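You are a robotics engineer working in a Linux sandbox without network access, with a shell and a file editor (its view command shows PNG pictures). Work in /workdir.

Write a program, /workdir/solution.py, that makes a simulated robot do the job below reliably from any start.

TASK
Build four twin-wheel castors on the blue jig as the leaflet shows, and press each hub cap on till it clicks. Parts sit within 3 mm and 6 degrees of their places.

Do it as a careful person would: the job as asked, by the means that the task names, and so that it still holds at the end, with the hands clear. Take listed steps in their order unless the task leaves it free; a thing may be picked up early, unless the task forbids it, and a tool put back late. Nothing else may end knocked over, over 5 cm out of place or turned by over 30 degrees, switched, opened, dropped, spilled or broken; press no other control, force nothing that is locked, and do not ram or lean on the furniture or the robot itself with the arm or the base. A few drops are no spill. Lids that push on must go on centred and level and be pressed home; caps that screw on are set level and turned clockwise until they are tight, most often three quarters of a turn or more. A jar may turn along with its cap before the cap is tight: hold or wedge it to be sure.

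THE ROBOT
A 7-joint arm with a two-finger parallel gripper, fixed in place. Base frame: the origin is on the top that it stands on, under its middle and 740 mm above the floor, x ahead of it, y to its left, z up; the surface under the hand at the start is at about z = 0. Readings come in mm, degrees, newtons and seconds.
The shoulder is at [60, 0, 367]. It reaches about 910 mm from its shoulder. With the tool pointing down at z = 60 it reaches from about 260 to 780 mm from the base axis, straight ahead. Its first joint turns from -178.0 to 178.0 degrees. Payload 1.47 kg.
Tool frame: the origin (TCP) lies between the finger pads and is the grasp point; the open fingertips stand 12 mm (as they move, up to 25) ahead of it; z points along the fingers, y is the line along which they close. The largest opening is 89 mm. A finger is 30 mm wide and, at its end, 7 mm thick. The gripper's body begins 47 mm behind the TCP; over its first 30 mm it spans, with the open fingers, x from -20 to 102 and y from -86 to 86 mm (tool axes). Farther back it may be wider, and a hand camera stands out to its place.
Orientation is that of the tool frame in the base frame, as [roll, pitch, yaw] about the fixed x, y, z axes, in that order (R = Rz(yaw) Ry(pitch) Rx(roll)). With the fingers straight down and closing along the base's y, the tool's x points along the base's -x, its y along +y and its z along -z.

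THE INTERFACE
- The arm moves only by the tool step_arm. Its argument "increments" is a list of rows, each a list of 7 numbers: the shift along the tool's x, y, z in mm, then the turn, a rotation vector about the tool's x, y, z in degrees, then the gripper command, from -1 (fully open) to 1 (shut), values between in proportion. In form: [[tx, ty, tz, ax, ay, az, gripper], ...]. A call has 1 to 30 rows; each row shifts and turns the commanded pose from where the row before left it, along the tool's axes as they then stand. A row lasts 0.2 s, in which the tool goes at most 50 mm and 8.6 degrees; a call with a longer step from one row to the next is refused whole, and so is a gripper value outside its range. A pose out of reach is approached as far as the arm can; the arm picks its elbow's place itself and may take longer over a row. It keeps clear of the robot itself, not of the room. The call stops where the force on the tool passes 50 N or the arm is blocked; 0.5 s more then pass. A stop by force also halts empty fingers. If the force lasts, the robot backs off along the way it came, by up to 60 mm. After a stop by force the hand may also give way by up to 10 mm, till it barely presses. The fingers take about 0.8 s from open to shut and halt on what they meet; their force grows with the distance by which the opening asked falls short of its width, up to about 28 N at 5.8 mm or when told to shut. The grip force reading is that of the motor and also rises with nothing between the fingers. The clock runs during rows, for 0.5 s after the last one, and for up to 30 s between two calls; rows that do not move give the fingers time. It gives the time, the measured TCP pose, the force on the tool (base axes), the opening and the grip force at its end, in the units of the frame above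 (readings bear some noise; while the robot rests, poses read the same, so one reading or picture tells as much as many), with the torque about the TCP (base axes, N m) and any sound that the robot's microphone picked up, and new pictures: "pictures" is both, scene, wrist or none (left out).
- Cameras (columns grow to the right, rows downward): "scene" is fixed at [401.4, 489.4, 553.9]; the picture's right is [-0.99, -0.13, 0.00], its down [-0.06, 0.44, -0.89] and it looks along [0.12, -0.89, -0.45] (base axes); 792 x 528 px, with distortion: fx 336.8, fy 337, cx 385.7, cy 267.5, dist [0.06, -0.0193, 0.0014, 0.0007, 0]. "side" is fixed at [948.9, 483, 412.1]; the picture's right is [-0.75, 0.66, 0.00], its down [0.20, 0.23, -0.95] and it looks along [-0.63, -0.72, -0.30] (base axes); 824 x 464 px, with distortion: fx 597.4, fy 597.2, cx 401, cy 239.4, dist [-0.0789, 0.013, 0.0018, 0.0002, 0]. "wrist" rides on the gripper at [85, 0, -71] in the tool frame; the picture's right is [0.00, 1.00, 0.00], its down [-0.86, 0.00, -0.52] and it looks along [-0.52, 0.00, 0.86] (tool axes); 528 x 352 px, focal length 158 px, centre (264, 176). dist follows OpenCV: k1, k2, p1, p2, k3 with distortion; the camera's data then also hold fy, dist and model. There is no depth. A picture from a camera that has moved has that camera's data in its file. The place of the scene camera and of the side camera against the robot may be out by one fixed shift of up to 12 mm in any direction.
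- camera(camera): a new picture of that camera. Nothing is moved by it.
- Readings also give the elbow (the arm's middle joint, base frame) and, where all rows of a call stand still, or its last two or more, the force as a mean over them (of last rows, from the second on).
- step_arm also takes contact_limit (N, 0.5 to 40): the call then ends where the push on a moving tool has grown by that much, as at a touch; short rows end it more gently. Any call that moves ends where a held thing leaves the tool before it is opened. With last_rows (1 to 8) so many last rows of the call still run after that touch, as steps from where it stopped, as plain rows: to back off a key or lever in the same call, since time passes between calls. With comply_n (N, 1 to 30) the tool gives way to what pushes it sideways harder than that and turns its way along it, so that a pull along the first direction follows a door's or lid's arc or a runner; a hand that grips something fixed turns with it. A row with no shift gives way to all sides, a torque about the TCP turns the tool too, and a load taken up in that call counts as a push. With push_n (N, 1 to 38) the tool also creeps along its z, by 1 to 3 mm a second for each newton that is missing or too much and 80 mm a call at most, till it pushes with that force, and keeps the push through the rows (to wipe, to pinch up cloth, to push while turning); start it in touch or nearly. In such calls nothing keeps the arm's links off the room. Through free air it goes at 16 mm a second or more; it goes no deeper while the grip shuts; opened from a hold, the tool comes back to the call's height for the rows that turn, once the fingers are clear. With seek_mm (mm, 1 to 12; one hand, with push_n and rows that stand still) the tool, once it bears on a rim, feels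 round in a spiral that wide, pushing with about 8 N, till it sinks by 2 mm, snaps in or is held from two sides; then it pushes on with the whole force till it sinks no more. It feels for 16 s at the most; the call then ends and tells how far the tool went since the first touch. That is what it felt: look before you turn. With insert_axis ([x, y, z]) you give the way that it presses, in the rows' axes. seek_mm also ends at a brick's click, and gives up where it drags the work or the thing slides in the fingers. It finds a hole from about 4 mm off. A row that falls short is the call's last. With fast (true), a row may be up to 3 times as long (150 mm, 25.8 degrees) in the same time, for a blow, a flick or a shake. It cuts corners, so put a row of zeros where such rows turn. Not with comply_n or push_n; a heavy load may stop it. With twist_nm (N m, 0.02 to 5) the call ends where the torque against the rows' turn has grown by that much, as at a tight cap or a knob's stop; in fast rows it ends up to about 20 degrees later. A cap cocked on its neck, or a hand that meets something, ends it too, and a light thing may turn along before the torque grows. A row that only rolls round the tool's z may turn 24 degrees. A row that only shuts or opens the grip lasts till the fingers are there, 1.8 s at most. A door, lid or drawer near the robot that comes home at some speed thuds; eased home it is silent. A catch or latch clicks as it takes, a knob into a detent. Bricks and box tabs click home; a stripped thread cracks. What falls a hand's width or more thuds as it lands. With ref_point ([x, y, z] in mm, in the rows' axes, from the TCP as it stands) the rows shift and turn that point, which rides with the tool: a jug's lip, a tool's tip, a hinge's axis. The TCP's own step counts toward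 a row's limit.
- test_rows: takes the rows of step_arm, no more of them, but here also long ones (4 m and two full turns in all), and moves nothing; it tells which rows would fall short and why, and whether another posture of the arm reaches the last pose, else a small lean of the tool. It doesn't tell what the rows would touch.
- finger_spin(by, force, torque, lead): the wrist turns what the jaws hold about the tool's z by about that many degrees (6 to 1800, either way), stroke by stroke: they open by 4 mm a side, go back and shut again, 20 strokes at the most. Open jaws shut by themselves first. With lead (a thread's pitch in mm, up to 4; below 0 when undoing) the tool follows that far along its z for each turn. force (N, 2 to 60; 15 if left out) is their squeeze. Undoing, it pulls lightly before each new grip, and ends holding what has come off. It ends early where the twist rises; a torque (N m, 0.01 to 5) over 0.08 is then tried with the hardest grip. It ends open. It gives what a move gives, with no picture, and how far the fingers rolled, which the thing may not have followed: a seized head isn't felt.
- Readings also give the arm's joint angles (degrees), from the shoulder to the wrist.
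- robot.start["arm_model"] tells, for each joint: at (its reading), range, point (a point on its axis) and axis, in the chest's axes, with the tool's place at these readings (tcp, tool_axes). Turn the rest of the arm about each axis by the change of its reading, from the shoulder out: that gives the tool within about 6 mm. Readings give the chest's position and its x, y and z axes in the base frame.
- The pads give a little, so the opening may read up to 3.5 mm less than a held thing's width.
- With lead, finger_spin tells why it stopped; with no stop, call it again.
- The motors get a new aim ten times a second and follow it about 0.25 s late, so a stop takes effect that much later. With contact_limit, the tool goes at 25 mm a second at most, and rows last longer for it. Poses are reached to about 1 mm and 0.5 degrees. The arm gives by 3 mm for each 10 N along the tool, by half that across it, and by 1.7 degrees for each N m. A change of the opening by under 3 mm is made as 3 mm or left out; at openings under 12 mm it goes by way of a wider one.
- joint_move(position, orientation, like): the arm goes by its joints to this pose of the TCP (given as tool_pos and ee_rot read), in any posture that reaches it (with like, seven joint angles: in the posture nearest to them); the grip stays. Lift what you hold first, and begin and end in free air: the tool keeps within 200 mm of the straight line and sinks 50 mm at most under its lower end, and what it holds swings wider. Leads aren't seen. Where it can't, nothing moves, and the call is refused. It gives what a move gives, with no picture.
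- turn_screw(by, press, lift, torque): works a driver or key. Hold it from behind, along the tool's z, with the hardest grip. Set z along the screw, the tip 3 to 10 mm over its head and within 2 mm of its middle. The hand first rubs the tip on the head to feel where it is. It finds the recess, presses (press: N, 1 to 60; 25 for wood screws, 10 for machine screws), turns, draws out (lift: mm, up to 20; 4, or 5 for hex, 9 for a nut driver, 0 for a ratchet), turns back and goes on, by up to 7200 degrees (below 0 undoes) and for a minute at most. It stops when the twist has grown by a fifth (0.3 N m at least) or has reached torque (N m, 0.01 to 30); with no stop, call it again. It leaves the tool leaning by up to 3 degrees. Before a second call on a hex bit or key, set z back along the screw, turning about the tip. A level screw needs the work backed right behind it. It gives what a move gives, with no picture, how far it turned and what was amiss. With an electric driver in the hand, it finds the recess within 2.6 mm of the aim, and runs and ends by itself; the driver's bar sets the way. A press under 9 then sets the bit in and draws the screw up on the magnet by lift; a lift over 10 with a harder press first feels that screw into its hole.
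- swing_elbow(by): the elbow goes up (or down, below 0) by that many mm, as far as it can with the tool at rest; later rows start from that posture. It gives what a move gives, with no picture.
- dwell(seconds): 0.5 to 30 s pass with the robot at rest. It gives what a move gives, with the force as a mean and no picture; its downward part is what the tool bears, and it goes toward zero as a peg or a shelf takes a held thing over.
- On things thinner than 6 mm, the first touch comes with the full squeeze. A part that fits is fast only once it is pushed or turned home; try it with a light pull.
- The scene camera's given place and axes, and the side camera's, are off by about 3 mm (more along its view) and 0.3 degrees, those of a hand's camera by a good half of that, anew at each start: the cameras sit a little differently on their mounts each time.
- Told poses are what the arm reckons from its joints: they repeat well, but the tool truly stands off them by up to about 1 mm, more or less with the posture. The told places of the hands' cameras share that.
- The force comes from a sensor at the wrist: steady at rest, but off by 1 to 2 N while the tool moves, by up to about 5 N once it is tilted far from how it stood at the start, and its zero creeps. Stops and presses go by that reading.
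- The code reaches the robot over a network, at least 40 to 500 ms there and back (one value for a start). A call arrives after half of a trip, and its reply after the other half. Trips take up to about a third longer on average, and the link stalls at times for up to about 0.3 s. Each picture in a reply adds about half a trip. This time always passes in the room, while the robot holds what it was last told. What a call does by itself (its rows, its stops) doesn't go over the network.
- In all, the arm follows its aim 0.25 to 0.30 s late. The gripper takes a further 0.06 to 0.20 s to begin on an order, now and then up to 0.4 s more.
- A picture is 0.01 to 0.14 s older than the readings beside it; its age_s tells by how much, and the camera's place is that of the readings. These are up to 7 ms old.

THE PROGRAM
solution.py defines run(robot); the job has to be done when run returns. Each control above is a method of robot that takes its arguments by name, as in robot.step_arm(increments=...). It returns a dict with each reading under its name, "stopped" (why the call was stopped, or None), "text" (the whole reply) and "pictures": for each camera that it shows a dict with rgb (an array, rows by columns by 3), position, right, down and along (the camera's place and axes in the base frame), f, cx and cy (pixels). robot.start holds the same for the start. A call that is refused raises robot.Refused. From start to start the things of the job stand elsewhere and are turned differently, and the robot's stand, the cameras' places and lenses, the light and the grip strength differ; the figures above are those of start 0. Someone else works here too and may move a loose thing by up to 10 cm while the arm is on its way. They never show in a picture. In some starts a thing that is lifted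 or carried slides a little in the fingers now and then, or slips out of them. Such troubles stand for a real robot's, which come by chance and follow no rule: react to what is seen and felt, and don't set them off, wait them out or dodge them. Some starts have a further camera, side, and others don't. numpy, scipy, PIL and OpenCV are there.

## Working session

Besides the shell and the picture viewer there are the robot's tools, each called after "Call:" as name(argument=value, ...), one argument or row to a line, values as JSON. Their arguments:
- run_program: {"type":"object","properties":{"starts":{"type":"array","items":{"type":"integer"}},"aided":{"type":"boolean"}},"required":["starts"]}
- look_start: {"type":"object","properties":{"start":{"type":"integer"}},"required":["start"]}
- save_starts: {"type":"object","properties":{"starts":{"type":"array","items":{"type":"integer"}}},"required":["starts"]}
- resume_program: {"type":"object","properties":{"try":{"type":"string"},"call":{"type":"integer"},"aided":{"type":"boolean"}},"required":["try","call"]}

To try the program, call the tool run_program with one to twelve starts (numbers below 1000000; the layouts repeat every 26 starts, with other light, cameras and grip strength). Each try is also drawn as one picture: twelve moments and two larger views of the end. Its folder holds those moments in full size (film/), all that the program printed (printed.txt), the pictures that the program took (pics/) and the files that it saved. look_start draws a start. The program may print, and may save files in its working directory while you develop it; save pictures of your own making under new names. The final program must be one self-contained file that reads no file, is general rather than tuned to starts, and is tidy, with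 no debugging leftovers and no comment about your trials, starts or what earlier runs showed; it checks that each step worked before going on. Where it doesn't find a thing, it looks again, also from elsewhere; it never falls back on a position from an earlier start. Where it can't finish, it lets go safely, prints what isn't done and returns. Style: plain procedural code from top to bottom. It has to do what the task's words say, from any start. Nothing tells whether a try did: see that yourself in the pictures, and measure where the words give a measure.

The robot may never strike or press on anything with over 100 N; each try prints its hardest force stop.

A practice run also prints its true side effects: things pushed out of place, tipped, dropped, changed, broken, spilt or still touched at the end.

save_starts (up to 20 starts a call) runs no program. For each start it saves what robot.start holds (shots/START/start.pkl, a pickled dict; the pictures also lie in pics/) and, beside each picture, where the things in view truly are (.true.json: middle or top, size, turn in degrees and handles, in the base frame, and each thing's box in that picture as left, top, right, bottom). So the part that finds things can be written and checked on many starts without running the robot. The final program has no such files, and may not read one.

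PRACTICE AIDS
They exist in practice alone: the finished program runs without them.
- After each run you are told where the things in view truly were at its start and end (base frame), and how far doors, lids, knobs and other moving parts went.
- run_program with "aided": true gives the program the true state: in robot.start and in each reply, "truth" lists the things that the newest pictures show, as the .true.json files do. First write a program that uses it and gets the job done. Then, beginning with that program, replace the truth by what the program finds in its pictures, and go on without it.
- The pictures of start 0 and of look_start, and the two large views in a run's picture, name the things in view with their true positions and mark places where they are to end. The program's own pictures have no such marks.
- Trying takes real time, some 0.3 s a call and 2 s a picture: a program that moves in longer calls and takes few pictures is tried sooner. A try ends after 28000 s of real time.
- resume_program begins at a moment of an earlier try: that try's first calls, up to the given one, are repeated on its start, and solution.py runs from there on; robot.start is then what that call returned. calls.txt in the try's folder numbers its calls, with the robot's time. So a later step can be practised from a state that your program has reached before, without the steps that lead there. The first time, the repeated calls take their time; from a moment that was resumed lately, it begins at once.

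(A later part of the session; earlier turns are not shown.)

```bash
cd /workdir/dev; cat p3_vision.py p4_parts.py
```

```text
# ---------------------------------------------------------------- pictures

def edge_field(light):
    """Twice the direction of each pixel's edge, as a vector that is about 1 long where the edge is clear."""
    across, down = cv2.Scharr(light, -1, 1, 0) / 32, cv2.Scharr(light, -1, 0, 1) / 32
    field = np.dstack([(across ** 2 - down ** 2).sum(axis=2), 2 * (across * down).sum(axis=2)])
    return field / ((across ** 2 + down ** 2).sum(axis=2) + 0.05 ** 2)[..., None]


def make_view(picture):
    """A picture with its camera's pose and its edge field."""
    pose = frame(picture["position"])
    left, _, right = np.linalg.svd(np.array([picture["right"], picture["down"], picture["along"]], float).T)
    pose[:3, :3] = left @ right
    image = picture["rgb"].astype(np.float32)
    return {"pose": pose, "image": image, "field": edge_field(np.log(cv2.GaussianBlur(image, (0, 0), 0.6) + 15)),
            "focal": np.array([picture["f"], picture.get("fy", picture["f"])]), "hand": [],
            "centre": np.array([picture["cx"], picture["cy"]]), "dist": picture.get("dist", np.zeros(5))}


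def look():
    """A view from the hand's camera, with its mount corrected and the hand's own parts noted."""
    view = make_view(world["robot"].camera(camera="wrist")["pictures"]["wrist"])
    view["pose"] = view["pose"] @ world["camera_fix"]
    opening = world["reply"]["finger_gap"]
    view["hand"] = placed(PALM + fingers(opening) + knuckles(opening), world["tool"])
    return view


def project(view, points):
    local = within(view["pose"], points)
    x, y = np.moveaxis(local[..., :2] / np.maximum(local[..., 2:], 1e-3), -1, 0)
    if np.any(view["dist"]):
        k1, k2, p1, p2, k3 = view["dist"]
        r = np.minimum(x * x + y * y, 3)
        gain = 1 + r * (k1 + r * (k2 + r * k3))
        x, y = x * gain + 2 * p1 * x * y + p2 * (r + 2 * x * x), y * gain + 2 * p2 * x * y + p1 * (r + 2 * y * y)
    return np.stack([x, y], axis=-1) * view["focal"] + view["centre"] - 0.5


def in_picture(view, pixels, border=3):
    return ((pixels > border) & (pixels < np.array(view["image"].shape[1::-1]) - 1 - border)).all(axis=-1)


def sample(image, pixels):
    pixels = np.clip(pixels, -10, 5000).astype(np.float32)
    flat = pixels.reshape(-1, pixels.shape[-2], 2)
    return cv2.remap(image, flat, None, cv2.INTER_LINEAR).reshape(pixels.shape[:-1] + image.shape[2:])


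def outline(kind, eye):
    """Points and directions of the edges that a shape shows to an eye, all in the shape's own frame."""
    points, tangents, up = [], [], np.array([0.0, 0, 1])
    for solid in SHAPES[kind]:
        half, fillet, spot = solid["half"], solid["fillet"], within(solid["pose"], eye)
        edges = []
        if solid["round"]:
            outward = circle(half[0], 3)
            along = np.cross(up, outward)
            for end in (-1, 1):
                core = outward * (half[0] - fillet) + end * up * (half[2] - fillet)
                normal = unit(np.cross(along, spot - core))
                normal *= np.sign(np.sum(normal * outward, axis=1))[:, None]
                keep = (end * normal[:, 2] > 0) | (fillet == 0)
                edges.append(((core + fillet * normal)[keep], along[keep]))
            opening = np.degrees(np.arccos(half[0] / max(length(spot[:2]), half[0])))
            heights = np.arange(fillet + 1.5 - half[2], half[2] - fillet, 3) if opening else np.zeros(0)
            for angle in np.radians(heading(spot) + np.array([-opening, opening])):
                side = half * (np.cos(angle), np.sin(angle), 0) + np.outer(heights, up)
                edges.append((side, np.broadcast_to(up, side.shape)))
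        else:
            for turn in about("z", np.arange(0, 360, 90))[:, :3, :3]:
                rim = grid(np.arange(4 - half[0], half[0], 6), [half[1]], [half[2]])
                edges.append((rim @ turn.T, np.broadcast_to(turn[:, 0], rim.shape)))
        for edge, along in edges:
            points.append(carried(solid["pose"], edge))
            tangents.append(along @ solid["pose"][:3, :3].T)
    for centre, radius in MARKS[kind]:
        outward = circle(radius, 3)
        points.append(outward * radius + centre)
        tangents.append(np.cross(up, outward))
    points, tangents = np.vstack(points), np.vstack(tangents)
    seen = ~hidden_by(SHAPES[kind], eye, points)
    return points[seen], tangents[seen]


def expected_edges(kind, pose, view, blockers):
    """The edges of a shape that a view should show: points, their pixels and the pixels' normals."""
    eye = view["pose"][:3, 3]
    points, tangents = outline(kind, within(pose, eye))
    points, tangents = carried(pose, points), tangents @ pose[:3, :3].T
    pixels = project(view, points)
    normals = unit(project(view, points + 0.2 * tangents) - pixels)[:, ::-1] * (1, -1)
    seen = np.flatnonzero(in_picture(view, pixels) & ~hidden_by(view["hand"] + blockers, eye, points))
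    seen = seen[np.unique(np.floor(pixels[seen] / 2) @ (1, 1000), return_index=True)[1]]
    return points[seen], pixels[seen], normals[seen]


def agreement(kind, pose, views, blockers, shifts=np.zeros((1, 3))):
    """How many expected edge points the views bear out, at each of some shifts of the pose, and of how many."""
    total, count = np.zeros(len(shifts)), 0
    for view in views:
        points, _, normals = expected_edges(kind, pose, view, blockers)
        if len(points):
            field = sample(view["field"], project(view, points + shifts[:, None]))
            double = np.column_stack([normals[:, 0] ** 2 - normals[:, 1] ** 2, 2 * normals[:, 0] * normals[:, 1]])
            total += np.sum(field * double, axis=(1, 2))
            count += len(points)
    return total, count


def match(kind, pose, views, blockers):
    """How well the views agree with a shape at a pose, from about 0 to 1."""
    total, count = agreement(kind, pose, views, blockers)
    return total[0] / (count + 8)


def edge_misses(kind, pose, view, blockers, reach):
    """For each expected edge point: how it moves its pixel, how far off the picture's edge lies, a weight."""
    points, pixels, normals = expected_edges(kind, pose, view, blockers)
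    if not len(points):
        return points, points, np.zeros(0), np.zeros(0)
    offsets = np.arange(-reach, reach + 0.01, 0.25)
    sideways = normals[:, None, ::-1] * (1, -1)
    probes = pixels[:, None] + np.arange(-reach - 0.75, reach + 0.76, 0.25)[:, None] * normals[:, None]
    colours = sum(sample(view["image"], probes + side * sideways) for side in (-1, 0, 1)) / 3
    contrast = length(colours[:, 6:] - colours[:, :-6])
    peak = (contrast >= np.roll(contrast, 1, axis=1)) & (contrast >= np.roll(contrast, -1, axis=1))
    peak[:, [0, -1]] = False
    merit = peak * contrast * np.exp(-0.5 * (1.5 * offsets / reach) ** 2)
    best, rows = np.clip(merit.argmax(axis=1), 1, len(offsets) - 2), np.arange(len(points))
    before, top, after = (contrast[rows, best + step] for step in (-1, 0, 1))
    miss = offsets[best] + 0.25 * np.clip((after - before) / np.maximum(4 * top - 2 * (before + after), 1e-6), -1, 1)
    strength = (top / (colours.mean(axis=(1, 2)) + 15)) ** 2
    weight = peak.any(axis=1) * strength / (strength + 0.15 ** 2) / (1 + (3 * miss / reach) ** 2)
    lever = np.stack([np.sum((project(view, points + 0.1 * axis) - pixels) * normals, axis=1) / 0.1
                      for axis in np.eye(3)], axis=1)
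    return points, lever, miss, weight


def effect_of_nudge(pivot, points, lever):
    """How shifts and turns along the pivot's axes move edge pixels."""
    return np.hstack([lever @ pivot[:3, :3], np.radians(np.cross(points - pivot[:3, 3], lever) @ pivot[:3, :3])])


def refine(kind, pose, views, blockers, spread, axes=np.eye(4), reaches=(3, 2.5, 2, 1.5, 1.5, 1.5)):
    """Fits a shape's pose to the views' edges; spread tells how far it may shift and turn along the axes."""
    pivot = axes.copy()
    pivot[:3, 3] = middle_of(kind, pose)
    rest, change = np.linalg.inv(pivot) @ pose, np.zeros(6)
    stiffness = 1 / np.square(np.maximum(spread, 1e-4))
    for reach in reaches:
        normal, pull = np.diag(stiffness), -stiffness * change
        for view in views:
            points, lever, miss, weight = edge_misses(kind, pose, view, blockers, reach)
            effect = effect_of_nudge(pivot @ frame(change[:3]), points, lever)
            normal, pull = normal + (effect.T * weight) @ effect, pull + (effect.T * weight) @ miss
        change = change + np.linalg.solve(normal, pull)
        pose = pivot @ frame(change[:3], change[3:]) @ rest
    return pose


def best_match(kind, poses, views, blockers, shifts=np.zeros((1, 3))):
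    """Of some poses, each tried at all the shifts, the one that explains most: its evidence and the pose."""
    evidence = np.array([total - 0.25 * count for total, count in
                         (agreement(kind, pose, views, blockers, shifts) for pose in poses)])
    which, shift = np.unravel_index(evidence.argmax(), evidence.shape)
    return evidence.max(), frame(shifts[shift]) @ poses[which]


def level_shifts(reach, step):
    steps = np.arange(-int(reach / step), int(reach / step) + 1) * step
    return grid(steps, steps, [0])


def viewpoint(target, distance, side=None, twists=range(-150, 151, 30)):
    """Tool pose, above all parts, from which the hand's camera sees a point from about that far; else None.

    The camera looks from above, or aslant from a side, which is an angle against the way out from the base.
    """
    twist, pitch, angle, farther = grid(twists, (-30, -15, 0, 15, 30, 45), (15, 25, 35), (0, 30)).T
    bearing = heading(target[:2] - BASE_AXIS)
    poses = about("z", bearing + twist) @ DOWN @ about("y", pitch)
    sight = (poses @ about("y", -angle))[:, :3, 2]
    eyes = target - (distance + farther)[:, None] * sight
    poses[:, :3, 3] = eyes - poses[:, :3, :3] @ CAMERA_MOUNT[:3, 3]
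    wanted = (np.eye(4) if side is None else about("z", bearing + side) @ about("y", 35))[:3, 2]
    change = np.abs(polar(poses)[:, 3] - polar(world["aim"])[3])
    cost = 57 * length(sight + wanted) + 0.3 * (np.abs(pitch) + angle + farther) + 0.05 * change
    good = reachable(poses) & (room_for_hand(poses, FULL_OPENING, obstacles() + [PART_ZONE]) > 13)
    for index in np.argsort(cost):
        if good[index] and not hidden_by(STAND + furniture()[2:3], eyes[index], target[None])[0]:
            return poses[index]
    return None


# ---------------------------------------------------------------- finding the jig

def rough_bench(views):
    """The bench frame from where the views show a blue square amid a wooden board, or None."""
    step, size = 5, 400
    spots = np.dstack([*np.meshgrid(*[(np.arange(size) - size / 2) * step] * 2), np.full((size, size), 17.0)])
    votes, seen = np.zeros((size, size, 2), np.float32), np.zeros((size, size, 1), np.float32)
    for view in views:
        pixels = project(view, spots)
        visible = in_picture(view, pixels) & (length(spots[..., :2]) < 900)
        red, green, blue = np.moveaxis(np.log(sample(view["image"], pixels) + 10), -1, 0)
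        if visible.any():
            warmth = red - blue - np.median((red - blue)[visible])
            teal = green - blue - np.median((green - blue)[visible]) > -0.1
            votes += np.dstack([(warmth < -0.35) & ~teal, (warmth > 0.25) & (warmth < 1.0)]) * visible[..., None]
            seen += visible[..., None]
    votes /= np.maximum(seen, 1)
    best, bench = 0.12, None
    for yaw in range(0, 180, 3):
        turned = cv2.warpAffine(votes, cv2.getRotationMatrix2D((size / 2, size / 2), yaw, 1), (size, size))
        blue = cv2.blur(turned[..., 0], (int(2 * JIG_HALF / step) + 1,) * 2)
        score = blue * cv2.blur(turned[..., 1], tuple(int(2 * half / step) + 1 for half in BOARD_HALF))
        if score.max() > best:
            best, bench = score.max(), about("z", yaw) @ frame((*spots.reshape(-1, 3)[score.argmax(), :2], 0))
    if bench is not None and bench[:2, 0] @ (bench[:2, 3] - BASE_AXIS) < 0:
        bench = bench @ about("z", 180)
    return bench


def calibrate(views):
    """Fits the jig's place together with the small error in the mount of the hand's camera, by the pockets."""
    stiffness = 1 / np.square([5, 5, 1e-4, 1e-4, 1e-4, 2, 1.5, 1.5, 2, 0.15, 0.15, 0.15])
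    bench, fix = world["bench"], world["camera_fix"]
    told = [view["pose"] @ np.linalg.inv(fix) for view in views]
    change = np.concatenate([np.zeros(6), fix[:3, 3], turn_of(fix)])
    for reach in (3, 3, 2, 1.5, 1.5, 1.5):
        normal, pull = np.diag(stiffness), -stiffness * change
        for view, pocket in itertools.product(views, world["bench"] @ frame(POCKETS)):
            if sharpness(view, carried(pocket, 14 * circle(1, 1))).min() > 0.2:
                points, lever, miss, weight = edge_misses("pocket", pocket, view, [], reach)
                effect = np.hstack([effect_of_nudge(bench, points, lever), -effect_of_nudge(view["pose"], points, lever)])
                normal, pull = normal + 0.5 * (effect.T * weight) @ effect, pull + 0.5 * (effect.T * weight) @ miss
        change = change + np.linalg.solve(normal, pull)
        world["bench"], world["camera_fix"] = bench @ frame(change[:3], change[3:6]), frame(change[6:9], change[9:])
        for view, pose in zip(views, told):
            view["pose"] = pose @ world["camera_fix"]


def find_jig():
    """Locates the jig and calibrates the hand's camera on it. Returns the views that were taken."""
    views = [make_view(picture) for picture in world["robot"].start["pictures"].values()]
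    move(gate(world["aim"], 360, (330, 420)))
    for bearing in (None, 0, -50, 50, -100, 100):
        if bearing is not None:
            take_posture(from_polar(np.array([bearing, 380, 360, 0, 0, 0])))
            views.append(look())
        bench = rough_bench(views)
        if bench is None:
            continue
        world["bench"], middle = bench, bench[:3, 3] + (0, 0, JIG_TOP)
        take_posture(from_polar(np.array([heading(middle[:2] - BASE_AXIS), 380, 360, 0, 0, 0])))
        close = []
        for twists in ((-120, -90, -60), (-30, 0, 30), (60, 90, 120)):
            travel(viewpoint(middle, 240, None, twists))
            close.append(look())
        turned = bench @ about("z", np.arange(-6, 6.1, 1))
        bench = best_match("jig", turned, close, STAND, level_shifts(30, 2))[1]
        world["bench"] = refine("jig", bench, close, STAND, (5, 5, 0, 0, 0, 2))
        if match("jig", world["bench"], close, STAND) > 0.45:
            calibrate(close)
            return close
        del world["bench"]
        views += close
    raise RuntimeError("the jig was not found")


def survey_views(rows=(-150, 60), ends=400):
    """Views from above of the board and the table round it, in rows along the board."""
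    targets = carried(world["bench"], grid(rows, np.linspace(-ends, ends, 6), [BOARD_TOP]))
    views = []
    for target in targets[np.argsort(heading(targets[:, :2] - BASE_AXIS))]:
        pose = viewpoint(gate(frame(target), 0, (150, 740))[:3, 3], 230)
        if pose is not None:
            travel(pose)
            views.append(look())
    return views


def begin(robot):
    start = robot.start
    world.clear()
    world.update(robot=robot, arm={key: np.array(value) for key, value in start["arm_model"].items()},
                 chest=start["chest position"], camera_fix=np.eye(4), opening=FULL_OPENING, held=None, heard="",
                 loose=[], stacks=[[] for _ in POCKETS], rest_force=np.zeros(3))
    take_reply(start)
    world["aim"] = world["tool"]


# ---------------------------------------------------------------- finding the parts

def floor_at(points):
    """Height of the table, the board or the jig under points."""
    offset = np.abs(within(world["bench"], points)[..., :2])
    return np.select([(offset < JIG_HALF).all(axis=-1), (offset < BOARD_HALF).all(axis=-1)], [JIG_TOP, BOARD_TOP], 0.0)


def settled(kind, pose):
    """The pose let down until the part touches what is under it."""
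    points = carried(pose, skin(SHAPES[kind], 3))
    return raised(pose, np.max(floor_at(points) - points[:, 2]))


def middle_of(kind, pose):
    return carried(pose, MIDDLES[kind])[..., 0, :]


def solids_of(parts):
    return [solid for part in parts for solid in placed(SHAPES[part["kind"]], part["pose"])]


def blockers_round(spot, but=None):
    """What may hide a spot from the camera."""
    near = [part for part in world["loose"] + sum(world["stacks"], [])
            if part is not but and length(part["pose"][:3, 3] - spot) < 130]
    return STAND + furniture()[1:] + solids_of(near)


def sharpness(view, points):
    """How finely a view shows level things at points; 0 where it does not show them."""
    flat = points.reshape(-1, 3)
    eye = view["pose"][:3, 3]
    seen = in_picture(view, project(view, flat), 8) & ~hidden_by(view["hand"] + STAND + furniture()[2:3], eye, flat)
    return (seen * 200 ** 2 * unit(eye - flat)[:, 2] ** 2 / length(eye - flat) ** 2).reshape(points.shape[:-1])


def best_views(views, spot, count=4):
    merits = np.array([sharpness(view, spot + 12 * circle(1, 1)).mean() for view in views])
    return [views[index] for index in np.argsort(-merits)[:count] if merits[index] > max(0.08, 0.25 * merits.max())]


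def edge_map(views):
    """Spots on a level grid over the bench and the edge field that the views agree on there."""
    step = 1.5
    across, along = np.meshgrid(np.arange(-440, 260, step), np.arange(-570, 570, step))
    spots = carried(world["bench"], np.dstack([across, along, np.full_like(along, 14)]))
    total, weights = 0, 0.01
    for view in views:
        weight = cv2.erode(sharpness(view, spots[::4, ::4]), np.ones((3, 3)))
        weight = cv2.resize(weight, along.shape[::-1])[..., None]
        light = np.log(cv2.GaussianBlur(sample(view["image"], project(view, spots)), (0, 0), 0.7) + 15)
        total, weights = total + weight ** 2 * edge_field(light), weights + weight ** 2
    return spots, (total / weights).astype(np.float32), step


def likely_spots(views):
    """For small discs, large discs and short rods: where the views seem to show one, the likeliest first."""
    spots, field, step = edge_map(views)
    x, y = np.meshgrid(*[np.arange(-40, 41) * step] * 2)
    radius, angle = np.hypot(x, y), np.arctan2(y, x)

    def response(mask, direction):
        kernels = (mask * np.cos(2 * direction), mask * np.sin(2 * direction))
        return sum(cv2.filter2D(field[..., index], -1, kernels[index] / mask.sum()) for index in (0, 1))

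    def disc(inner, outer):
        sectors = [response((radius > inner) & (radius < outer) & (np.cos(2 * (angle - turn)) > 0.5), angle)
                   for turn in np.radians([0, 45, 90, 135])]
        return (np.min(sectors, axis=0) + np.mean(sectors, axis=0)) / 2

    def rod(turn):
        along, across = x * np.cos(turn) + y * np.sin(turn), y * np.cos(turn) - x * np.sin(turn)
        middle, *ends = (response((np.abs(along - shift) < half) & (np.abs(across) < wide), turn + np.pi / 2)
                         for shift, half, wide in ((0, 24, 7), (-51, 9, 24), (51, 9, 24)))
        return middle - 3 * np.maximum(np.max(ends, axis=0), 0)

    found = {}
    rods = np.max([rod(turn) for turn in np.radians(np.arange(0, 180, 15))], axis=0)
    for name, score, least in (("small", disc(8, 14), 0.13), ("large", disc(19, 27), 0.2), ("rod", rods, 0.15)):
        peaks = (score == cv2.dilate(score, np.ones((21, 21)))) & (score > least)
        found[name] = spots[peaks][np.argsort(-score[peaks])]
    return found


def resting_poses(kind, spot, attitude):
    """Groups of poses in which a part may rest with its middle over a spot: upright, lying or overturned."""
    radius = SHAPES[kind][0]["half"][0]
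    centred = frame(np.negative(MIDDLES[kind]))
    if attitude == "lying":
        turns = about("z", np.arange(0, 360, 10)) @ about("y", PIN_LYING if kind == "pin" else 90)
        return [np.array([settled(kind, frame(spot) @ turn @ centred) for turn in turns])]
    turns = about("z", np.arange(0, 360, 45 if kind == "body" else 360)) @ about("x", 180 * (attitude == "overturned"))
    ring = circle(radius + 4, 3)
    floors = floor_at(spot + ring * (radius + 4))
    groups = [frame((*spot[:2], floor + MIDDLES[kind][2])) @ turns @ centred for floor in np.unique(floors)]
    if len(groups) > 1 and kind != "pin":
        axis = np.cross(unit(floors @ ring), (0, 0, 1))
        for tilt in (30, 42, 54) if kind == "cap" else (13, 20):
            groups.append(np.array([settled(kind, frame(spot, tilt * axis) @ turn @ centred) for turn in turns]))
    return groups


def is_flat(pose):
    return abs(pose[2, 2]) > 0.99999


def can_rest(kind, pose):
    """Whether a part would stay in a pose, neither sunk in what is under it nor hanging over it."""
    if not is_flat(pose):
        return abs(settled(kind, pose)[2, 3] - pose[2, 3]) < 3.5 and 7 < tilt_of(pose) < 173
    middle, ring = middle_of(kind, pose), circle(30, 3)
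    underside = middle[2] - MIDDLES[kind][2]
    return all(abs(floor_at(middle + ring * radius).max() - underside) < 1
               for radius in (3, SHAPES[kind][0]["half"][0] - 3.5))


def refit(kind, pose, views, blockers):
    """A resting part's pose, fitted closely: a flat one stays flat on its floor."""
    if is_flat(pose):
        return refine(kind, pose, views, blockers, (4, 4, 0, 0, 0, 10 * (kind == "body")))
    return refine(kind, pose, views, blockers, (4, 4, 0.3, 0.3, 0.3, 10) if kind == "pin" else (4, 4, 2, 8, 8, 10))


def has_plain_top(pose, views):
    """Whether the views show an even face, with neither bore nor pin, where the top of a cap would be."""
    points = carried(pose, np.vstack([radius * circle(radius, 1) for radius in (0.5, 2, 4, 6, 8)]) + (0, 0, 11.7))
    return np.median([np.log(sample(view["image"], project(view, points)).mean(axis=1) + 15).std() for view in views]) < 0.09


def part_at(spot, kinds, attitudes, views):
    """The part that best explains what the views show at a spot, with a score and whether it is beyond doubt."""
    views, blockers = best_views(views, spot), blockers_round(spot)
    fits = []
    for kind, attitude in itertools.product(kinds, attitudes):
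        for poses in resting_poses(kind, spot, attitude) if attitude in ATTITUDES[kind] else []:
            pose = refit(kind, best_match(kind, poses, views, blockers, level_shifts(8, 2))[1], views, blockers)
            if kind == "body":
                turned = pose @ about("z", np.arange(0, 360, 4))
                pose = refit(kind, best_match(kind, turned, views, blockers)[1], views, blockers)
            belief = (1 if is_flat(pose) else 0.93) * (1 if can_rest(kind, pose) else 0.6)
            belief *= 0.93 if attitude == "overturned" else 1
            fits.append((best_match(kind, [pose], views, blockers)[0] * belief, kind, pose))
    evidence, kind, pose = max(fits, key=lambda fit: fit[0])
    rival = max([fit[0] for fit in fits if fit[1] != kind], default=0)
    score = match(kind, pose, views, blockers)
    plain = is_flat(pose) and pose[2, 2] > 0 and score > 0.5 or kind == "wheel" and score > 0.6
    plain = plain and (kind != "cap" or has_plain_top(pose, views))
    return {"kind": kind, "pose": pose, "score": score, "sure": plain and rival < 0.85 * evidence}


def is_free(spot):
    """Whether a spot is neither in a known part or the furniture nor in a pocket."""
    solids = solids_of(world["loose"] + sum(world["stacks"], [])) + STAND + furniture()[2:3]
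    pockets = carried(world["bench"], POCKETS)
    return distance_to(solids, spot[None])[0] > 5 and length((pockets - spot)[:, :2]).min() > 12


def lacking(kind):
    return len(POCKETS) * STEPS.count(kind) - sum(part["kind"] == kind for part in sum(world["stacks"], world["loose"]))


def is_wanted(part):
    return lacking(part["kind"]) > 0 and is_free(middle_of(part["kind"], part["pose"]))


def best_first(parts):
    return sorted(parts, key=lambda part: -part["score"])


def find_parts(views):
    """Notes the lacking parts that the views show clearly and returns those that they only hint at."""
    spots, doubts = likely_spots(views), []
    for shape, kinds, attitudes in (("large", ("wheel", "body"), ("upright", "overturned")),
                                    ("small", ("cap", "pin"), ("upright",)), ("rod", ("pin", "wheel"), ("lying",))):
        if not any(lacking(kind) for kind in kinds):
            continue
        kinds = [kind for kind in kinds if lacking(kind) or shape != "rod"]
        free = [spot for spot in spots[shape] if is_free(spot)][:14]
        for part in best_first([part_at(spot, kinds, attitudes, views) for spot in free]):
            if part["sure"] and is_wanted(part):
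                world["loose"].append(part)
            elif part["score"] > 0.2:
                doubts.append(part)
    return doubts


def views_round(spot):
    """Close views of a spot from three sides."""
    views = []
    for side in (-120, 0, 120):
        pose = viewpoint(spot, 170, side)
        if pose is not None:
            travel(pose)
            views.append(look())
    if not views:
        raise RuntimeError("a place cannot be looked at")
    return views


def inspected(doubt):
    """What lies at a doubtful part's place, judged from close by."""
    spot = middle_of(doubt["kind"], doubt["pose"])
    views = views_round(spot)
    if doubt["kind"] == "pin" and not is_flat(doubt["pose"]):
        return part_at(spot, ["pin"], ["lying"], views)
    if doubt["kind"] in ("wheel", "body"):
        return part_at(spot, ["wheel", "body"], ["upright", "lying", "overturned"], views)
    part = part_at(spot, ["cap", "pin"], ["upright"], views)
    return part if part["kind"] == "pin" else part_at(spot, ["cap"], ATTITUDES["cap"], views)


def take_stock(views):
    """Finds the loose parts anew, starting from views of the whole bench."""
    world["loose"], faint = [], []
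    for doubt in best_first(find_parts(views)):
        if len(faint) < 8 and is_wanted(doubt):
            part = inspected(doubt)
            (world["loose"] if part["score"] > 0.45 and is_wanted(part) else faint).append(part)
    for part in best_first(faint):
        if part["score"] > 0.3 and is_wanted(part):
            world["loose"].append(part)
```

```bash
cd /workdir/dev; cat p5_grasp.py; cat devrun.py wrapper.py rl.py mk.sh
```

```text
# ---------------------------------------------------------------- planning how to take and place a part

def grips_for(kind):
    """Tool poses in a part's frame, closing across its bore; their pitches; how much of its side the pads hold."""
    width, heights, side = GRIPS[kind]
    height, pitch, offset, depth = grid(heights, range(-150, 151, 10), (0, -4, 4, -8, 8, -11, 11), np.arange(2, 8.1)).T
    tip = tip_depth(width)
    grips = frame(np.outer(height, (0, 0, 1))) @ DOWN @ about("y", pitch)
    grips = grips @ frame(np.column_stack([-offset, 0 * offset, depth - tip]))
    x, _, z = np.moveaxis(carried(np.linalg.inv(grips), grid([0], [0], np.arange(*side, 0.25))), -1, 0)
    hold = 0.25 * np.sum((np.abs(x) < 14.5) & (z < tip - 1.5), axis=1)
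    return grips, pitch, np.minimum(hold, 16) - 0.1 * np.abs(offset) + 0.05 * height


def tips_over_floor(poses, width):
    """Least height of the fingertips' corners over what is under them."""
    corners = grid((-FINGER_HALF_WIDTH, 0, FINGER_HALF_WIDTH), np.outer((-1, 1), (width / 2, width / 2 + 12)).ravel(),
                   [tip_depth(width)])
    corners = carried(poses, corners)
    return np.min(corners[..., 2] - floor_at(corners), axis=-1)


def way_out(pick):
    """Poses by which the hand leaves a pick, or comes to it: a short way straight up, then back along the fingers."""
    lifted = raised(pick, 10)
    return np.stack([pick, lifted, lifted @ frame((0, 0, -18)), lifted @ frame((0, 0, -36))])


def cost_of_way(poses, opening, solids):
    """For ways of a few poses each: a cost that grows with lean and tightness, infinite where one is blocked."""
    cost = np.full(poses.shape[1], np.inf)
    good = np.flatnonzero(reachable(poses[0]))
    if len(good):
        poses = poses[:, good]
        floors = furniture()[:2] + furniture()[4:]
        room = np.min([room_for_hand(step, opening, solids, 12) for step in poses], axis=0)
        clear = (room > 2.6) & reachable(poses[-1]) & (room_for_hand(poses[0], opening, floors, 5) > 2)
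        twist, lean = polar(poses[0])[:, 3], 180 - tilt_of(poses[0])
        cost[good] = np.where(clear, 0.3 * lean + 0.005 * lean ** 2 + 40 / np.maximum(room, 1) + (twist / 70) ** 2, np.inf)
    return cost


def approaches(kind, pose, grips, steepest):
    """Turns about a resting part's bore, the tool poses for each turn and grip, and which of them can be used."""
    downhill = 0 if is_flat(pose) else heading(pose[2, :2])
    turns = about("z", BODY_YAWS if kind == "body" else downhill + np.arange(0, 360, 15))
    poses = pose @ turns[:, None] @ grips
    usable = (np.abs(poses[..., 2, 1]) < 0.2) & (180 - tilt_of(poses) < steepest + 1)
    usable[usable] = tips_over_floor(poses[usable], GRIPS[kind][0]) > 2.4 if usable.any() else False
    return turns, poses, usable


def plan_transfer(part, goal, rise, steepest):
    """The best grip (tool pose in the part's frame) and goal pose that bring a part to a goal; None if none does.

    The hand comes down to the goal from a height of rise, leaning by no more than steepest.
    """
    kind, opening = part["kind"], GRIPS[part["kind"]][0] + CLEARANCE
    grips, pitch, hold = grips_for(kind)
    turns, picks, can_pick = approaches(kind, part["pose"], grips, 72)
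    _, places, can_place = approaches(kind, goal, grips, steepest)
    possible = can_pick & can_place.any(axis=0) & (hold >= 4.5)
    options = [(row, np.argmax(hold * choice)) for row in range(len(turns)) for value in np.unique(pitch)
               for choice in [possible[row] & (pitch == value)] if choice.any()]
    if not options:
        return None
    rows, columns = np.transpose(options)
    others = [other for other in sum(world["stacks"], world["loose"]) if other is not part]
    things = STAND + furniture()[2:4] + solids_of(others)
    costs = cost_of_way(way_out(picks[rows, columns]), opening, things + solids_of([part])) + 40 / hold[columns]
    best, plan, place_costs = np.inf, None, {}
    for cost, row, column in sorted(zip(costs, rows, columns)):
        if cost + 3 >= best:
            break
        if column not in place_costs:
            way = np.stack([raised(places[:, column], height) for height in np.linspace(0, rise, 4)])
            place_costs[column] = np.where(can_place[:, column], cost_of_way(way, opening, things + placed(SHAPES[kind], goal)), np.inf)
        choice = row if kind == "body" else place_costs[column].argmin()
        if cost + place_costs[column][choice] < best:
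            best, grip = cost + place_costs[column][choice], turns[row] @ grips[column]
            plan = {"part": part, "grip": grip, "goal": places[choice, column] @ np.linalg.inv(grip), "cost": best}
    return plan


def seat_of(place, level):
    """Pose of the part at a level of the stack on one of the jig's pockets."""
    pocket = POCKETS[place]
    return world["bench"] @ frame((*pocket[:2], SEATS[level]), (0, 0, 0 if pocket[0] > 0 else 180))


def free_places(part):
    """A few level places in easy reach, roomy and not far from a part, where it can be set down."""
    spots = carried(world["bench"], grid(np.arange(-300, 101, 20), np.arange(-340, 341, 20), [0]))
    spots[:, 2] = floor_at(spots)
    level = np.ptp(floor_at(spots[:, None] + 45 * circle(20, 5)), axis=1) == 0
    solids = STAND + furniture()[2:] + solids_of([other for other in sum(world["stacks"], world["loose"]) if other is not part])
    room = np.minimum(distance_to(solids, spots + (0, 0, 12), 110.0), distance_to(solids, spots + (0, 0, 70), 110.0))
    radius = length(spots[:, :2] - BASE_AXIS)
    merit = np.where(level & (room > 45) & (radius > 260) & (radius < 620),
                     room - 0.1 * length(spots - part["pose"][:3, 3]) - 0.1 * np.abs(radius - 450), -np.inf)
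    for _ in range(4):
        if merit.max() > -np.inf:
            spot = spots[merit.argmax()]
            merit[length(spots - spot) < 90] = -np.inf
            yield spot


def plan_staging(part):
    """A plan that sets an awkward part down where it is easier to take: upright or, failing that, on its side."""
    kind = part["kind"]
    for attitude, spot in itertools.product(ATTITUDES[kind][:2], free_places(part)):
        bearing = heading(spot[:2] - BASE_AXIS)
        if attitude == "upright":
            goals = frame(spot) @ about("z", bearing + np.arange(0, 360, 120 if kind == "body" else 360))
        else:
            goals = resting_poses(kind, spot, attitude)[0]
            goals = goals[np.argsort(np.abs(wrapped(heading(goals[:, :2, 2]) - bearing - 180)))[[0, 11, 12]]]
        plans = [plan for goal in goals if (plan := plan_transfer(part, goal, 40, 70))]
        if plans:
            return min(plans, key=lambda plan: plan["cost"])
    return None
import pickle, time, traceback, numpy as np, cv2
import castor as C, show, tile
np.set_printoptions(suppress=True, linewidth=200)
NAMES={'pin':'axle pin','wheel':'orange wheel','body':'castor body'}
def go(robot, main=None):
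    raw=[]; log=[]; crops=[]; names=[]; out=open('log.txt','w'); rep=open('replies.txt','w'); known=set(robot.start)|{'stopped','text','pictures',"joints allow a turn about the tool's z of"}
    class W:
        start=robot.start; Refused=robot.Refused
        def __getattr__(s,n): return getattr(robot,n)
        def step_arm(s,**k):
            try: r=robot.step_arm(**k)
            except Exception as e:
                print('REFUSED',e,file=rep,flush=True); raise
            print(f"{r['time']:6.1f} rows",len(k['increments']),{a:b for a,b in k.items() if a!='increments'},'pos',r['tool_pos'],'F',r['force'],'gap',r['finger_gap'],'J',r['joint angles'],'stop',r['stopped'],{a:b for a,b in r.items() if a not in known},file=rep,flush=True); return r
        def joint_move(s,**k):
            try: r=robot.joint_move(**k)
            except Exception as e:
                print('REFUSED joint',e,file=rep,flush=True); print('REFUSED joint',e,file=out,flush=True); raise
            print(f"{r['time']:6.1f} joint",'pos',r['tool_pos'],'F',r['force'],'J',r['joint angles'],'off',np.round(np.array(r['joint angles'])-k['like'])[:3],'stop',r['stopped'],{a:b for a,b in r.items() if a not in known},file=rep,flush=True); return r
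        def camera(s,**k):
            r=robot.camera(**k); raw.append(dict(pic=r['pictures']['wrist'],tool=C.world['tool'].copy(),gap=C.world['reply']['finger_gap'],truth=r.get('truth'),held=None if C.world['held'] is None else dict(C.world['held']))); return r
    def note(*w,view=None,fit=None):
        t=C.world['reply']['time']
        extra=''
        if view is not None and raw[-1]['truth'] and fit[0] in NAMES:
            T=[np.array(x['centre']) for x in raw[-1]['truth'] if x['name']==NAMES[fit[0]]]
            m=C.carried(fit[1],(15.1,-0.7,9))[0] if fit[0]=='body' else C.middle_of(*fit)
            if T:
                d=min((x-m for x in T),key=C.length); extra='| true-est',(d@C.about('z',C.heading(C.world['tool'][:3,1])-90)[:3,:3]).round(1).tolist()
        print(f'{t:6.1f} v{len(raw)-1}',*w,*extra,file=out,flush=True)
        if view is not None:
            log.append((len(raw)-1,w[0],fit,[dict(p) for p in sum(C.world['stacks'],C.world['loose'])]))
            crops.append(show.crop(view,C.middle_of(*fit),[fit],half=45,size=200)); names.append(f'v{len(raw)-1} {w[0]}')
    C.note=note
    insp=C.inspected
    def inspected(d):
        n=len(raw); p=insp(d); log.append(((n,len(raw)),'insp',dict(d),dict(p)))
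        note('insp',d['kind'],round(d.get('score',0),2),'->',p['kind'],round(p['score'],2),'tilt',C.tilt_of(p['pose']).round(),C.within(C.world['bench'],C.middle_of(p['kind'],p['pose'])).round()); return p
    C.inspected=inspected
    ts=C.take_stock; stocks=[]
    def take_stock(*a):
        r=ts(*a); stocks.append((len(raw),[dict(p) for p in C.world['loose']])); note('STOCK lacking',[C.lacking(k) for k in C.GRIPS],'fix',C.world['camera_fix'][:3,3].round(1)); return r
    C.take_stock=take_stock
    t=time.process_time()
    try: (main or C.run)(W())
    except Exception:
        print(traceback.format_exc(),file=out); print(traceback.format_exc()[-500:])
    finally:
        print('stacks',[len(s) for s in C.world['stacks']],'cpu',round(time.process_time()-t),'views',len(raw))
        pickle.dump(dict(raw=raw,bench=C.world.get('bench'),fix=C.world['camera_fix'],start=dict(robot.start),stocks=stocks,log=log,stacks=C.world['stacks']),open('dev.pkl','wb'))
        if crops: tile.tile(crops,names,8,out='crops.png')
import sys
sys.path.insert(0,'/workdir/dev')
import devrun
def run(robot): devrun.go(robot)
import pickle, numpy as np, castor as C
from castor import *
np.set_printoptions(suppress=True,linewidth=200)
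class R: pass
def load(run):
    d=pickle.load(open(f'/workdir/runs/{run}/dev.pkl','rb')); r=R(); r.start=d['start']; begin(r)
    world['bench']=d['bench']; world['camera_fix']=d['fix']; return d
def view(d,i):
    r=d['raw'][i]; v=make_view(r['pic']); v['pose']=v['pose']@d['fix']; v['hand']=placed(PALM+fingers(r['gap'])+knuckles(r['gap']),r['tool']); return v
#!/bin/sh
cd /workdir/dev; cat p[0-9]_*.py > castor.py
```

```bash
cd /workdir/dev; cat p6_work.py
```

```text
# ---------------------------------------------------------------- handling one part

def push():
    """The force on the tool beyond what it read in free air."""
    return np.array(world["reply"]["force"]) - world["rest_force"]


def check_neighbours(view, but):
    """Makes sure that the known parts which a view shows well are still in their places."""
    for part in world["loose"]:
        kind, pose = part["kind"], part["pose"]
        spot = middle_of(kind, pose)
        if part is but or sharpness(view, spot + 25 * circle(1, 1)).min() < 0.7:
            continue
        total, count = agreement(kind, pose, [view], blockers_round(spot, part), level_shifts(2, 1))
        note('neighbour', kind, count, round(total.max() / max(count, 1), 2)) if total.max() < 0.3 * count else 0  #D
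        if count > 30 and total.max() < 0.13 * count:
            raise RuntimeError(f"a {kind} is no longer where it was")


def track(part, view):
    """Brings a loose part's pose up to date from a close view. Tells whether the part is as it was."""
    kind, old = part["kind"], part["pose"]
    blockers = blockers_round(old[:3, 3], part)
    if is_flat(old):
        turns = old @ about("z", np.arange(-24, 25, 4) if kind == "body" else [0])
        pose = refit(kind, best_match(kind, turns, [view], blockers, level_shifts(6, 1.5))[1], [view], blockers)
    else:
        pose = refine(kind, old, [view], blockers, (1, 1, 0.2, 1, 1, 1.5))
    score, change = match(kind, pose, [view], blockers), np.linalg.inv(old) @ pose
    note('track', kind, round(score, 2), (pose - old)[:3, 3].round(1), turn_of(change).round(1), view=view, fit=(kind, pose))  #D
    if score < (0.5 if kind in ("wheel", "body") else 0.25 if is_flat(old) else 0.15):
        raise RuntimeError(f"the {kind} is no longer where it was")
    part["pose"] = pose
    return length(change[:3, 3]) < 3 and length(turn_of(change)) < 6


def pick(plan):
    """Takes the plan's part after a fresh look at it. Returns False, with the hand empty, if the plan is outdated."""
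    part, grip = plan["part"], plan["grip"]
    width = GRIPS[part["kind"]][0]
    set_opening(width + CLEARANCE)
    travel(way_out(part["pose"] @ grip)[-1])
    view = look()
    check_neighbours(view, part)
    if not track(part, view):
        return False
    way = way_out(part["pose"] @ grip)
    move(way[-1])
    if not (move(way[1], 10, contact_limit=8) and move(way[0], 3, contact_limit=5)):
        move(raised(world["aim"], 10))
        raise RuntimeError(f"the fingers met something on the way to the {part['kind']}")
    pose = np.linalg.inv(world["tool"]) @ part["pose"]
    pose[1, 3] -= middle_of(part["kind"], pose)[1]
    set_opening(0)
    note('grip', part['kind'], world['reply']['finger_gap'], world['reply']['finger_force'], push().round(1), (world['tool'] - way[0])[:3, 3].round(1))  #D
    if abs(world["reply"]["finger_gap"] - width) > 4:
        raise RuntimeError(f"the fingers did not close on the {part['kind']}")
    world["loose"] = [other for other in world["loose"] if other is not part]
    world["held"] = {"kind": part["kind"], "pose": pose}
    follow(np.concatenate([line(way[0], way[1], 5), line(way[1], way[-1], 12)]))
    return True


def measure_held(view, felt):
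    """Brings the held part's pose up to date, in case it has turned between the pads or, unless felt, slid down."""
    kind, tool = world["held"]["kind"], world["tool"]
    old, axes = held_pose(), about("z", heading(tool[:3, 1]) - 90)
    turns, depth = 3 * (kind == "body"), 0 if felt else 30 if kind == "pin" else 10
    pose = refine(kind, old, [view], [], (1, 0.4, 0, 0.3, 1, turns), axes)
    s0 = match(kind, pose, [view], []); p0 = slid = pose  #D
    if kind != "cap":
        pivot = tool @ frame((0, 0, tip_depth(world["reply"]["finger_gap"]) - 5))
        swung = pivot @ about("y", np.arange(-30, 31, 3)) @ np.linalg.inv(pivot) @ old
        slid = best_match(kind, swung, [view], [], grid([0], [0], np.arange(-depth, 1)))[1]
        slid = refine(kind, slid, [view], [], (1, 0.4, 0 if felt else 1, 0.3, 3, turns), axes)
        if match(kind, slid, [view], []) > match(kind, pose, [view], []) + 0.08:
            pose = slid
    note('held', kind, np.round([s0, match(kind, slid, [view], [])], 2), *[((p - old)[:3, 3] @ axes[:3, :3]).round(1) for p in (p0, slid)], *[(turn_of(p @ np.linalg.inv(old)) @ axes[:3, :3]).round(1) for p in (p0, slid)], 'SLID' * (pose is not p0), view=view, fit=(kind, pose))  #D
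    world["held"]["pose"] = np.linalg.inv(tool) @ pose


def tool_for(goal):
    """The tool pose at which the held part is at a goal."""
    return goal @ np.linalg.inv(world["held"]["pose"])


def held_pose():
    return world["tool"] @ world["held"]["pose"]


def hover(goal, height, felt=False):
    """Brings the held part to a height over its goal and looks how it sits in the hand. Returns the view."""
    travel(raised(tool_for(goal), height))
    view = look()
    measure_held(view, felt)
    travel(raised(tool_for(goal), height))
    return view


def note_touch(level):
    """Corrects the held part's height in the hand, now that its underside touches something at a known level."""
    world["held"]["pose"] = np.linalg.inv(world["tool"]) @ raised(held_pose(), level - held_pose()[2, 3])


def let_go(rise):
    """Opens the fingers and draws them up and away."""
    width = GRIPS[world["held"]["kind"]][0]
    world["held"] = None
    set_opening(width + CLEARANCE)
    follow(np.concatenate([line(world["aim"], raised(world["aim"], 12), 6),
                           line(raised(world["aim"], 12), raised(world["aim"], rise), 15)]))


def set_down(goal):
    """Stands the held part on a free place."""
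    kind = world["held"]["kind"]
    travel(raised(tool_for(goal), 40))
    move(raised(tool_for(goal), 8), 4, contact_limit=4) and move(raised(tool_for(goal), -2), 1.2, contact_limit=3)
    let_go(45)
    world["loose"].append({"kind": kind, "pose": goal})


def feel_height(goal, aside, level):
    """Touches the held part, a little aside of its goal, on something of known level, to learn how low it hangs."""
    pose = frame(aside * tool_for(goal)[:3, 1] + (0, 0, level - goal[2, 3])) @ goal
    move(raised(tool_for(pose), held_pose()[2, 3] - level))
    if move(raised(tool_for(pose), 7), 4, contact_limit=4) and move(raised(tool_for(pose), -5), 1, contact_limit=3):
        raise RuntimeError(f"the {world['held']['kind']} met nothing where it should")
    note('feel', (held_pose() - pose)[:3, 3].round(1), push().round(1))  #D
    note_touch(level)
    move(raised(world["aim"], 8))


def seat_pin(goal):
    """Lowers the held pin's head into a pocket. Where it meets the rim, the torque tells which way to go."""
    hover(goal, 40)
    for _ in range(3):
        feel_height(goal, 5, JIG_TOP)
        view = hover(goal, 40, felt=True)
        pocket = refine("pocket", goal, [view], placed(SHAPES["pin"], held_pose()), (1, 1, 0, 0, 0, 0))
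        note('pocket', (pocket - goal)[:2, 3].round(2), round(match('pocket', pocket, [view], []), 2), view=view, fit=('pocket', pocket))  #D
        aim = tool_for(pocket)
        for _ in range(5):
            move(raised(aim, 7), 12)
            world["rest_force"], rest_torque = np.array(world["reply"]["force"]), np.array(world["reply"]["wrist_torque"])
            follow([*line(world["aim"], raised(aim, 1), 2), raised(aim, 1), raised(aim, 1)])
            head = held_pose()[:3, 3]
            torque = 1000 * (world["reply"]["wrist_torque"] - rest_torque) - np.cross(head - world["tool"][:3, 3], push())
            note('tap', (held_pose() - pocket)[:3, 3].round(2), 'F', push().round(1), 'c', (np.cross((0, 0, 1), torque) / max(push()[2], 1)).round())  #D
            if head[2] < POCKET_FLOOR + 2.3:
                move(raised(world["aim"], -2), 1, contact_limit=3)
                note('seated', (held_pose() - pocket)[:3, 3].round(2), push().round(1))  #D
                return
            aim = frame((head - pocket[:3, 3]) * (1, 1, 0) - 1.1 * unit(np.cross((0, 0, 1), torque))) @ tool_for(pocket)
            move(raised(world["aim"], 6))
    raise RuntimeError("the pin did not go into its pocket")


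def thread(goal):
    """Lowers the held wheel, body or cap over the pin until it rests at its goal. After a miss it tries beside."""
    kind, above = world["held"]["kind"], PIN_TOP + 12 - goal[2, 3]
    felt = kind == "cap"
    if felt:
        hover(goal, above)
        feel_height(goal, 8, PIN_TOP)
    for offset in [(0, 0, 0), (0, 0, 0), *(2 * circle(1, 1)[::2])]:
        hover(frame(offset) @ goal, above, felt)
        aim = frame(offset) @ tool_for(goal)
        if move(raised(aim, max(above - 24, -3)), 1.5, contact_limit=5):
            move(raised(aim, -3), 3, contact_limit=5)
        note('thread', kind, (held_pose() - goal)[:3, 3].round(1), push().round(1), world['reply']['stopped'] is not None, world['heard'])  #D
        if (held_pose() - goal)[2, 3] < (4 if kind == "cap" else 8):
            return
        if not felt and abs(held_pose()[2, 3] - PIN_TOP) < 6:
            note_touch(PIN_TOP)
            felt = True
        move(raised(aim, above), 5)
    raise RuntimeError(f"the {kind} did not go onto the pin")


def press(cap):
    """Presses a cap home with the shut fingertips, harder step by step, until it clicks."""
    top = cap["pose"][:3, 3] + (0, 0, 12)
    twist, pitch = grid(range(-150, 151, 30), (0, -10, 10, -20, 20)).T
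    poses = frame(top) @ about("z", heading(top[:2] - BASE_AXIS) + twist) @ DOWN @ about("y", pitch)
    poses = poses @ frame(np.column_stack([np.sign(pitch) * (FINGER_HALF_WIDTH - 1.5), 0 * pitch, 0 * pitch - tip_depth(0)]))
    costs = cost_of_way(np.stack([raised(poses, 8), raised(poses, 25)]), 0, STAND + furniture()[2:4])
    pose = poses[np.argmin(costs + 3 * (pitch != 0) + 0.02 * np.abs(twist - polar(world["aim"])[3]))]
    set_opening(0)
    travel(raised(pose, 20))
    move(raised(pose, -6), 1.5, contact_limit=4)
    height = (world["tool"] - pose)[2, 3]
    note('touch', (world['tool'] - pose)[:3, 3].round(1), push().round(1), 'lean', round(180 - tilt_of(pose)))  #D
    while abs(height) < 4 and "snap" not in world["heard"] and push()[2] < 41 and (world["aim"] - pose)[2, 3] > -20:
        drift = (pose - world["tool"])[:3, 3] * (0.5, 0.5, 0)
        follow([frame(drift + (0, 0, -1.5)) @ world["aim"]])
    note('press', (world['tool'] - pose)[:3, 3].round(1), (world['aim'] - pose)[:3, 3].round(1), push().round(1), world['heard'])  #D
    cap["clicked"] = "snap" in world["heard"]
    move(raised(pose, 45), 8)
    if not cap["clicked"]:
        raise RuntimeError("the cap did not click")


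# ---------------------------------------------------------------- the job

def seen_stack(place, views):
    """The parts that are on one of the jig's pockets, going by which stack explains the views best."""
    known = world["stacks"][place]
    around = STAND + solids_of(sum([stack for stack in world["stacks"] if stack is not known], []))
    parts = []
    for level, kind in enumerate(STEPS):
        pose, blockers = seat_of(place, level), around + solids_of(parts)
        if level < len(known) - 1:
            parts.append(known[level])
            continue
        pose = best_match(kind, pose @ about("z", np.arange(-40, 41, 4) if kind == "body" else [0]), views, blockers)[1]
        parts.append({"kind": kind, "pose": refine(kind, pose, views, blockers, (1, 1, 0, 0, 0, 10 * (kind == "body")))})
    evidence = np.zeros(len(STEPS))
    for height in range(1, len(STEPS)):
        for part in parts[:height]:
            others = solids_of([other for other in parts[:height] if other is not part])
            total, count = agreement(part["kind"], part["pose"], views, around + others)
            evidence[height] += total[0] - 0.3 * count
    capped = evidence.argmax() == len(STEPS) - 1 and has_plain_top(parts[-1]["pose"], views)
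    top = parts[max(evidence.argmax() + capped - 1, 0)]  #D
    note('check', len(known), '->', evidence.argmax() + capped, evidence.round(), (top['pose'] - seat_of(place, 0))[:2, 3].round(1), turn_of(np.linalg.inv(seat_of(place, 0)) @ top['pose'])[2].round(1), view=views[0], fit=(top['kind'], top['pose']))  #D
    return parts[:evidence.argmax() + capped]


def add_part(place):
    """Brings the next part of the leaflet onto one stack, or sets an awkward one down where it is easier to take."""
    stack = world["stacks"][place]
    kind, seat = STEPS[len(stack)], seat_of(place, len(stack))
    if stack:
        seat[:2, 3] = stack[0]["pose"][:2, 3]
    rise = 40 if kind == "pin" else PIN_TOP + 12 - seat[2, 3]
    parts = sorted((part for part in world["loose"] if part["kind"] == kind), key=lambda part: length((part["pose"] - seat)[:3, 3]))
    if not parts:
        raise RuntimeError(f"no {kind} was found")
    for part in parts:
        plan = plan_transfer(part, seat, rise, 30) if tilt_of(part["pose"]) < 25 else None
        if plan is not None:
            note('PLAN', place, kind, part['pose'][:3, 3].round(), 'cost', round(plan['cost'], 1), polar(part['pose'] @ plan['grip'])[3:].round(), polar(plan['goal'] @ plan['grip'])[3:].round())  #D
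            if pick(plan):
                world["heard"] = ""
                (seat_pin if kind == "pin" else thread)(plan["goal"])
                let_go(max(rise, 45))
                seen = seen_stack(place, [look()])
                if len(seen) <= len(stack):
                    raise RuntimeError(f"the {kind} is not on its place")
                stack.append(seen[len(stack)])
            return
    for part in parts:
        plan = plan_staging(part)
        if plan is not None:
            note('STAGE', kind, part['pose'][:3, 3].round(), 'cost', round(plan['cost'], 1), polar(part['pose'] @ plan['grip'])[3:].round(), plan['goal'][:3, 3].round(), polar(plan['goal'] @ plan['grip'])[3:].round())  #D
            if pick(plan):
                set_down(plan["goal"])
                stood = inspected(world["loose"].pop())
                if stood["kind"] != kind or stood["score"] < 0.3:
                    raise RuntimeError(f"the {kind} did not stay where it was set down")
                world["loose"].append(stood)
            return
    raise RuntimeError(f"no {kind} can be reached")


def free_hand():
    """Lifts the hand clear of the parts. What it still holds is set down on a free place."""
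    world["aim"], held = world["tool"], world["held"]
    if held is None or abs(world["reply"]["finger_gap"] - GRIPS[held["kind"]][0]) > 6:
        world["held"] = None
        set_opening(min(world["reply"]["finger_gap"] + 8, FULL_OPENING))
    move(raised(world["aim"], max(150 - world["aim"][2, 3], 20)), 5, contact_limit=20)
    move(gate(world["aim"], 0, (280, 640)), 10, contact_limit=20)
    if world["held"] is not None:
        part = {"kind": held["kind"], "pose": held_pose()}
        for spot in free_places(part):
            turned = about("z", np.arange(0, 360, 15)) @ frame(-middle_of(held["kind"], part["pose"])) @ part["pose"]
            goals = np.array([settled(held["kind"], frame(spot) @ pose) for pose in turned])
            costs = cost_of_way(np.stack([raised(tool_for(goals), height) for height in (3, 40)]), FULL_OPENING, obstacles())
            if costs.min() < np.inf:
                set_down(goals[costs.argmin()])
                return
        raise RuntimeError(f"there is no free place for the {held['kind']}")


def recount_stacks():
    """Looks at each stack that is not finished from close by and notes what is really on it."""
    for place in sorted(unfinished()):
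        level = min(len(world["stacks"][place]), len(STEPS) - 1)
        world["stacks"][place] = seen_stack(place, views_round(seat_of(place, level)[:3, 3]))


def unfinished():
    """The places whose castor is not complete, the least advanced first."""
    places = [place for place, stack in enumerate(world["stacks"]) if not (stack and stack[-1].get("clicked"))]
    return sorted(places, key=lambda place: len(world["stacks"][place]) % len(STEPS))


def run(robot):
    begin(robot)
    setbacks, best = 0, 0
    while unfinished() and setbacks < 5:
        try:
            if setbacks:
                free_hand()
            set_opening(FULL_OPENING)
            views = [] if "bench" in world else find_jig()
            if setbacks:
                recount_stacks()
            take_stock(views + survey_views())
            while unfinished():
                place = unfinished()[0]
                if len(world["stacks"][place]) < len(STEPS):
                    add_part(place)
                else:
                    press(world["stacks"][place][-1])
        except (RuntimeError, robot.Refused) as trouble:
            print(f"Looking again: {trouble}.")
            note('TROUBLE', trouble)  #D
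            built = len(sum(world["stacks"], []))
            setbacks, best = (1 if built > best else setbacks + 1), max(built, best)
    free_hand()
    print("Not finished:" if unfinished() else "All four castors are built.", *unfinished())


def note(*words, **extra): print(*words)  #D
```

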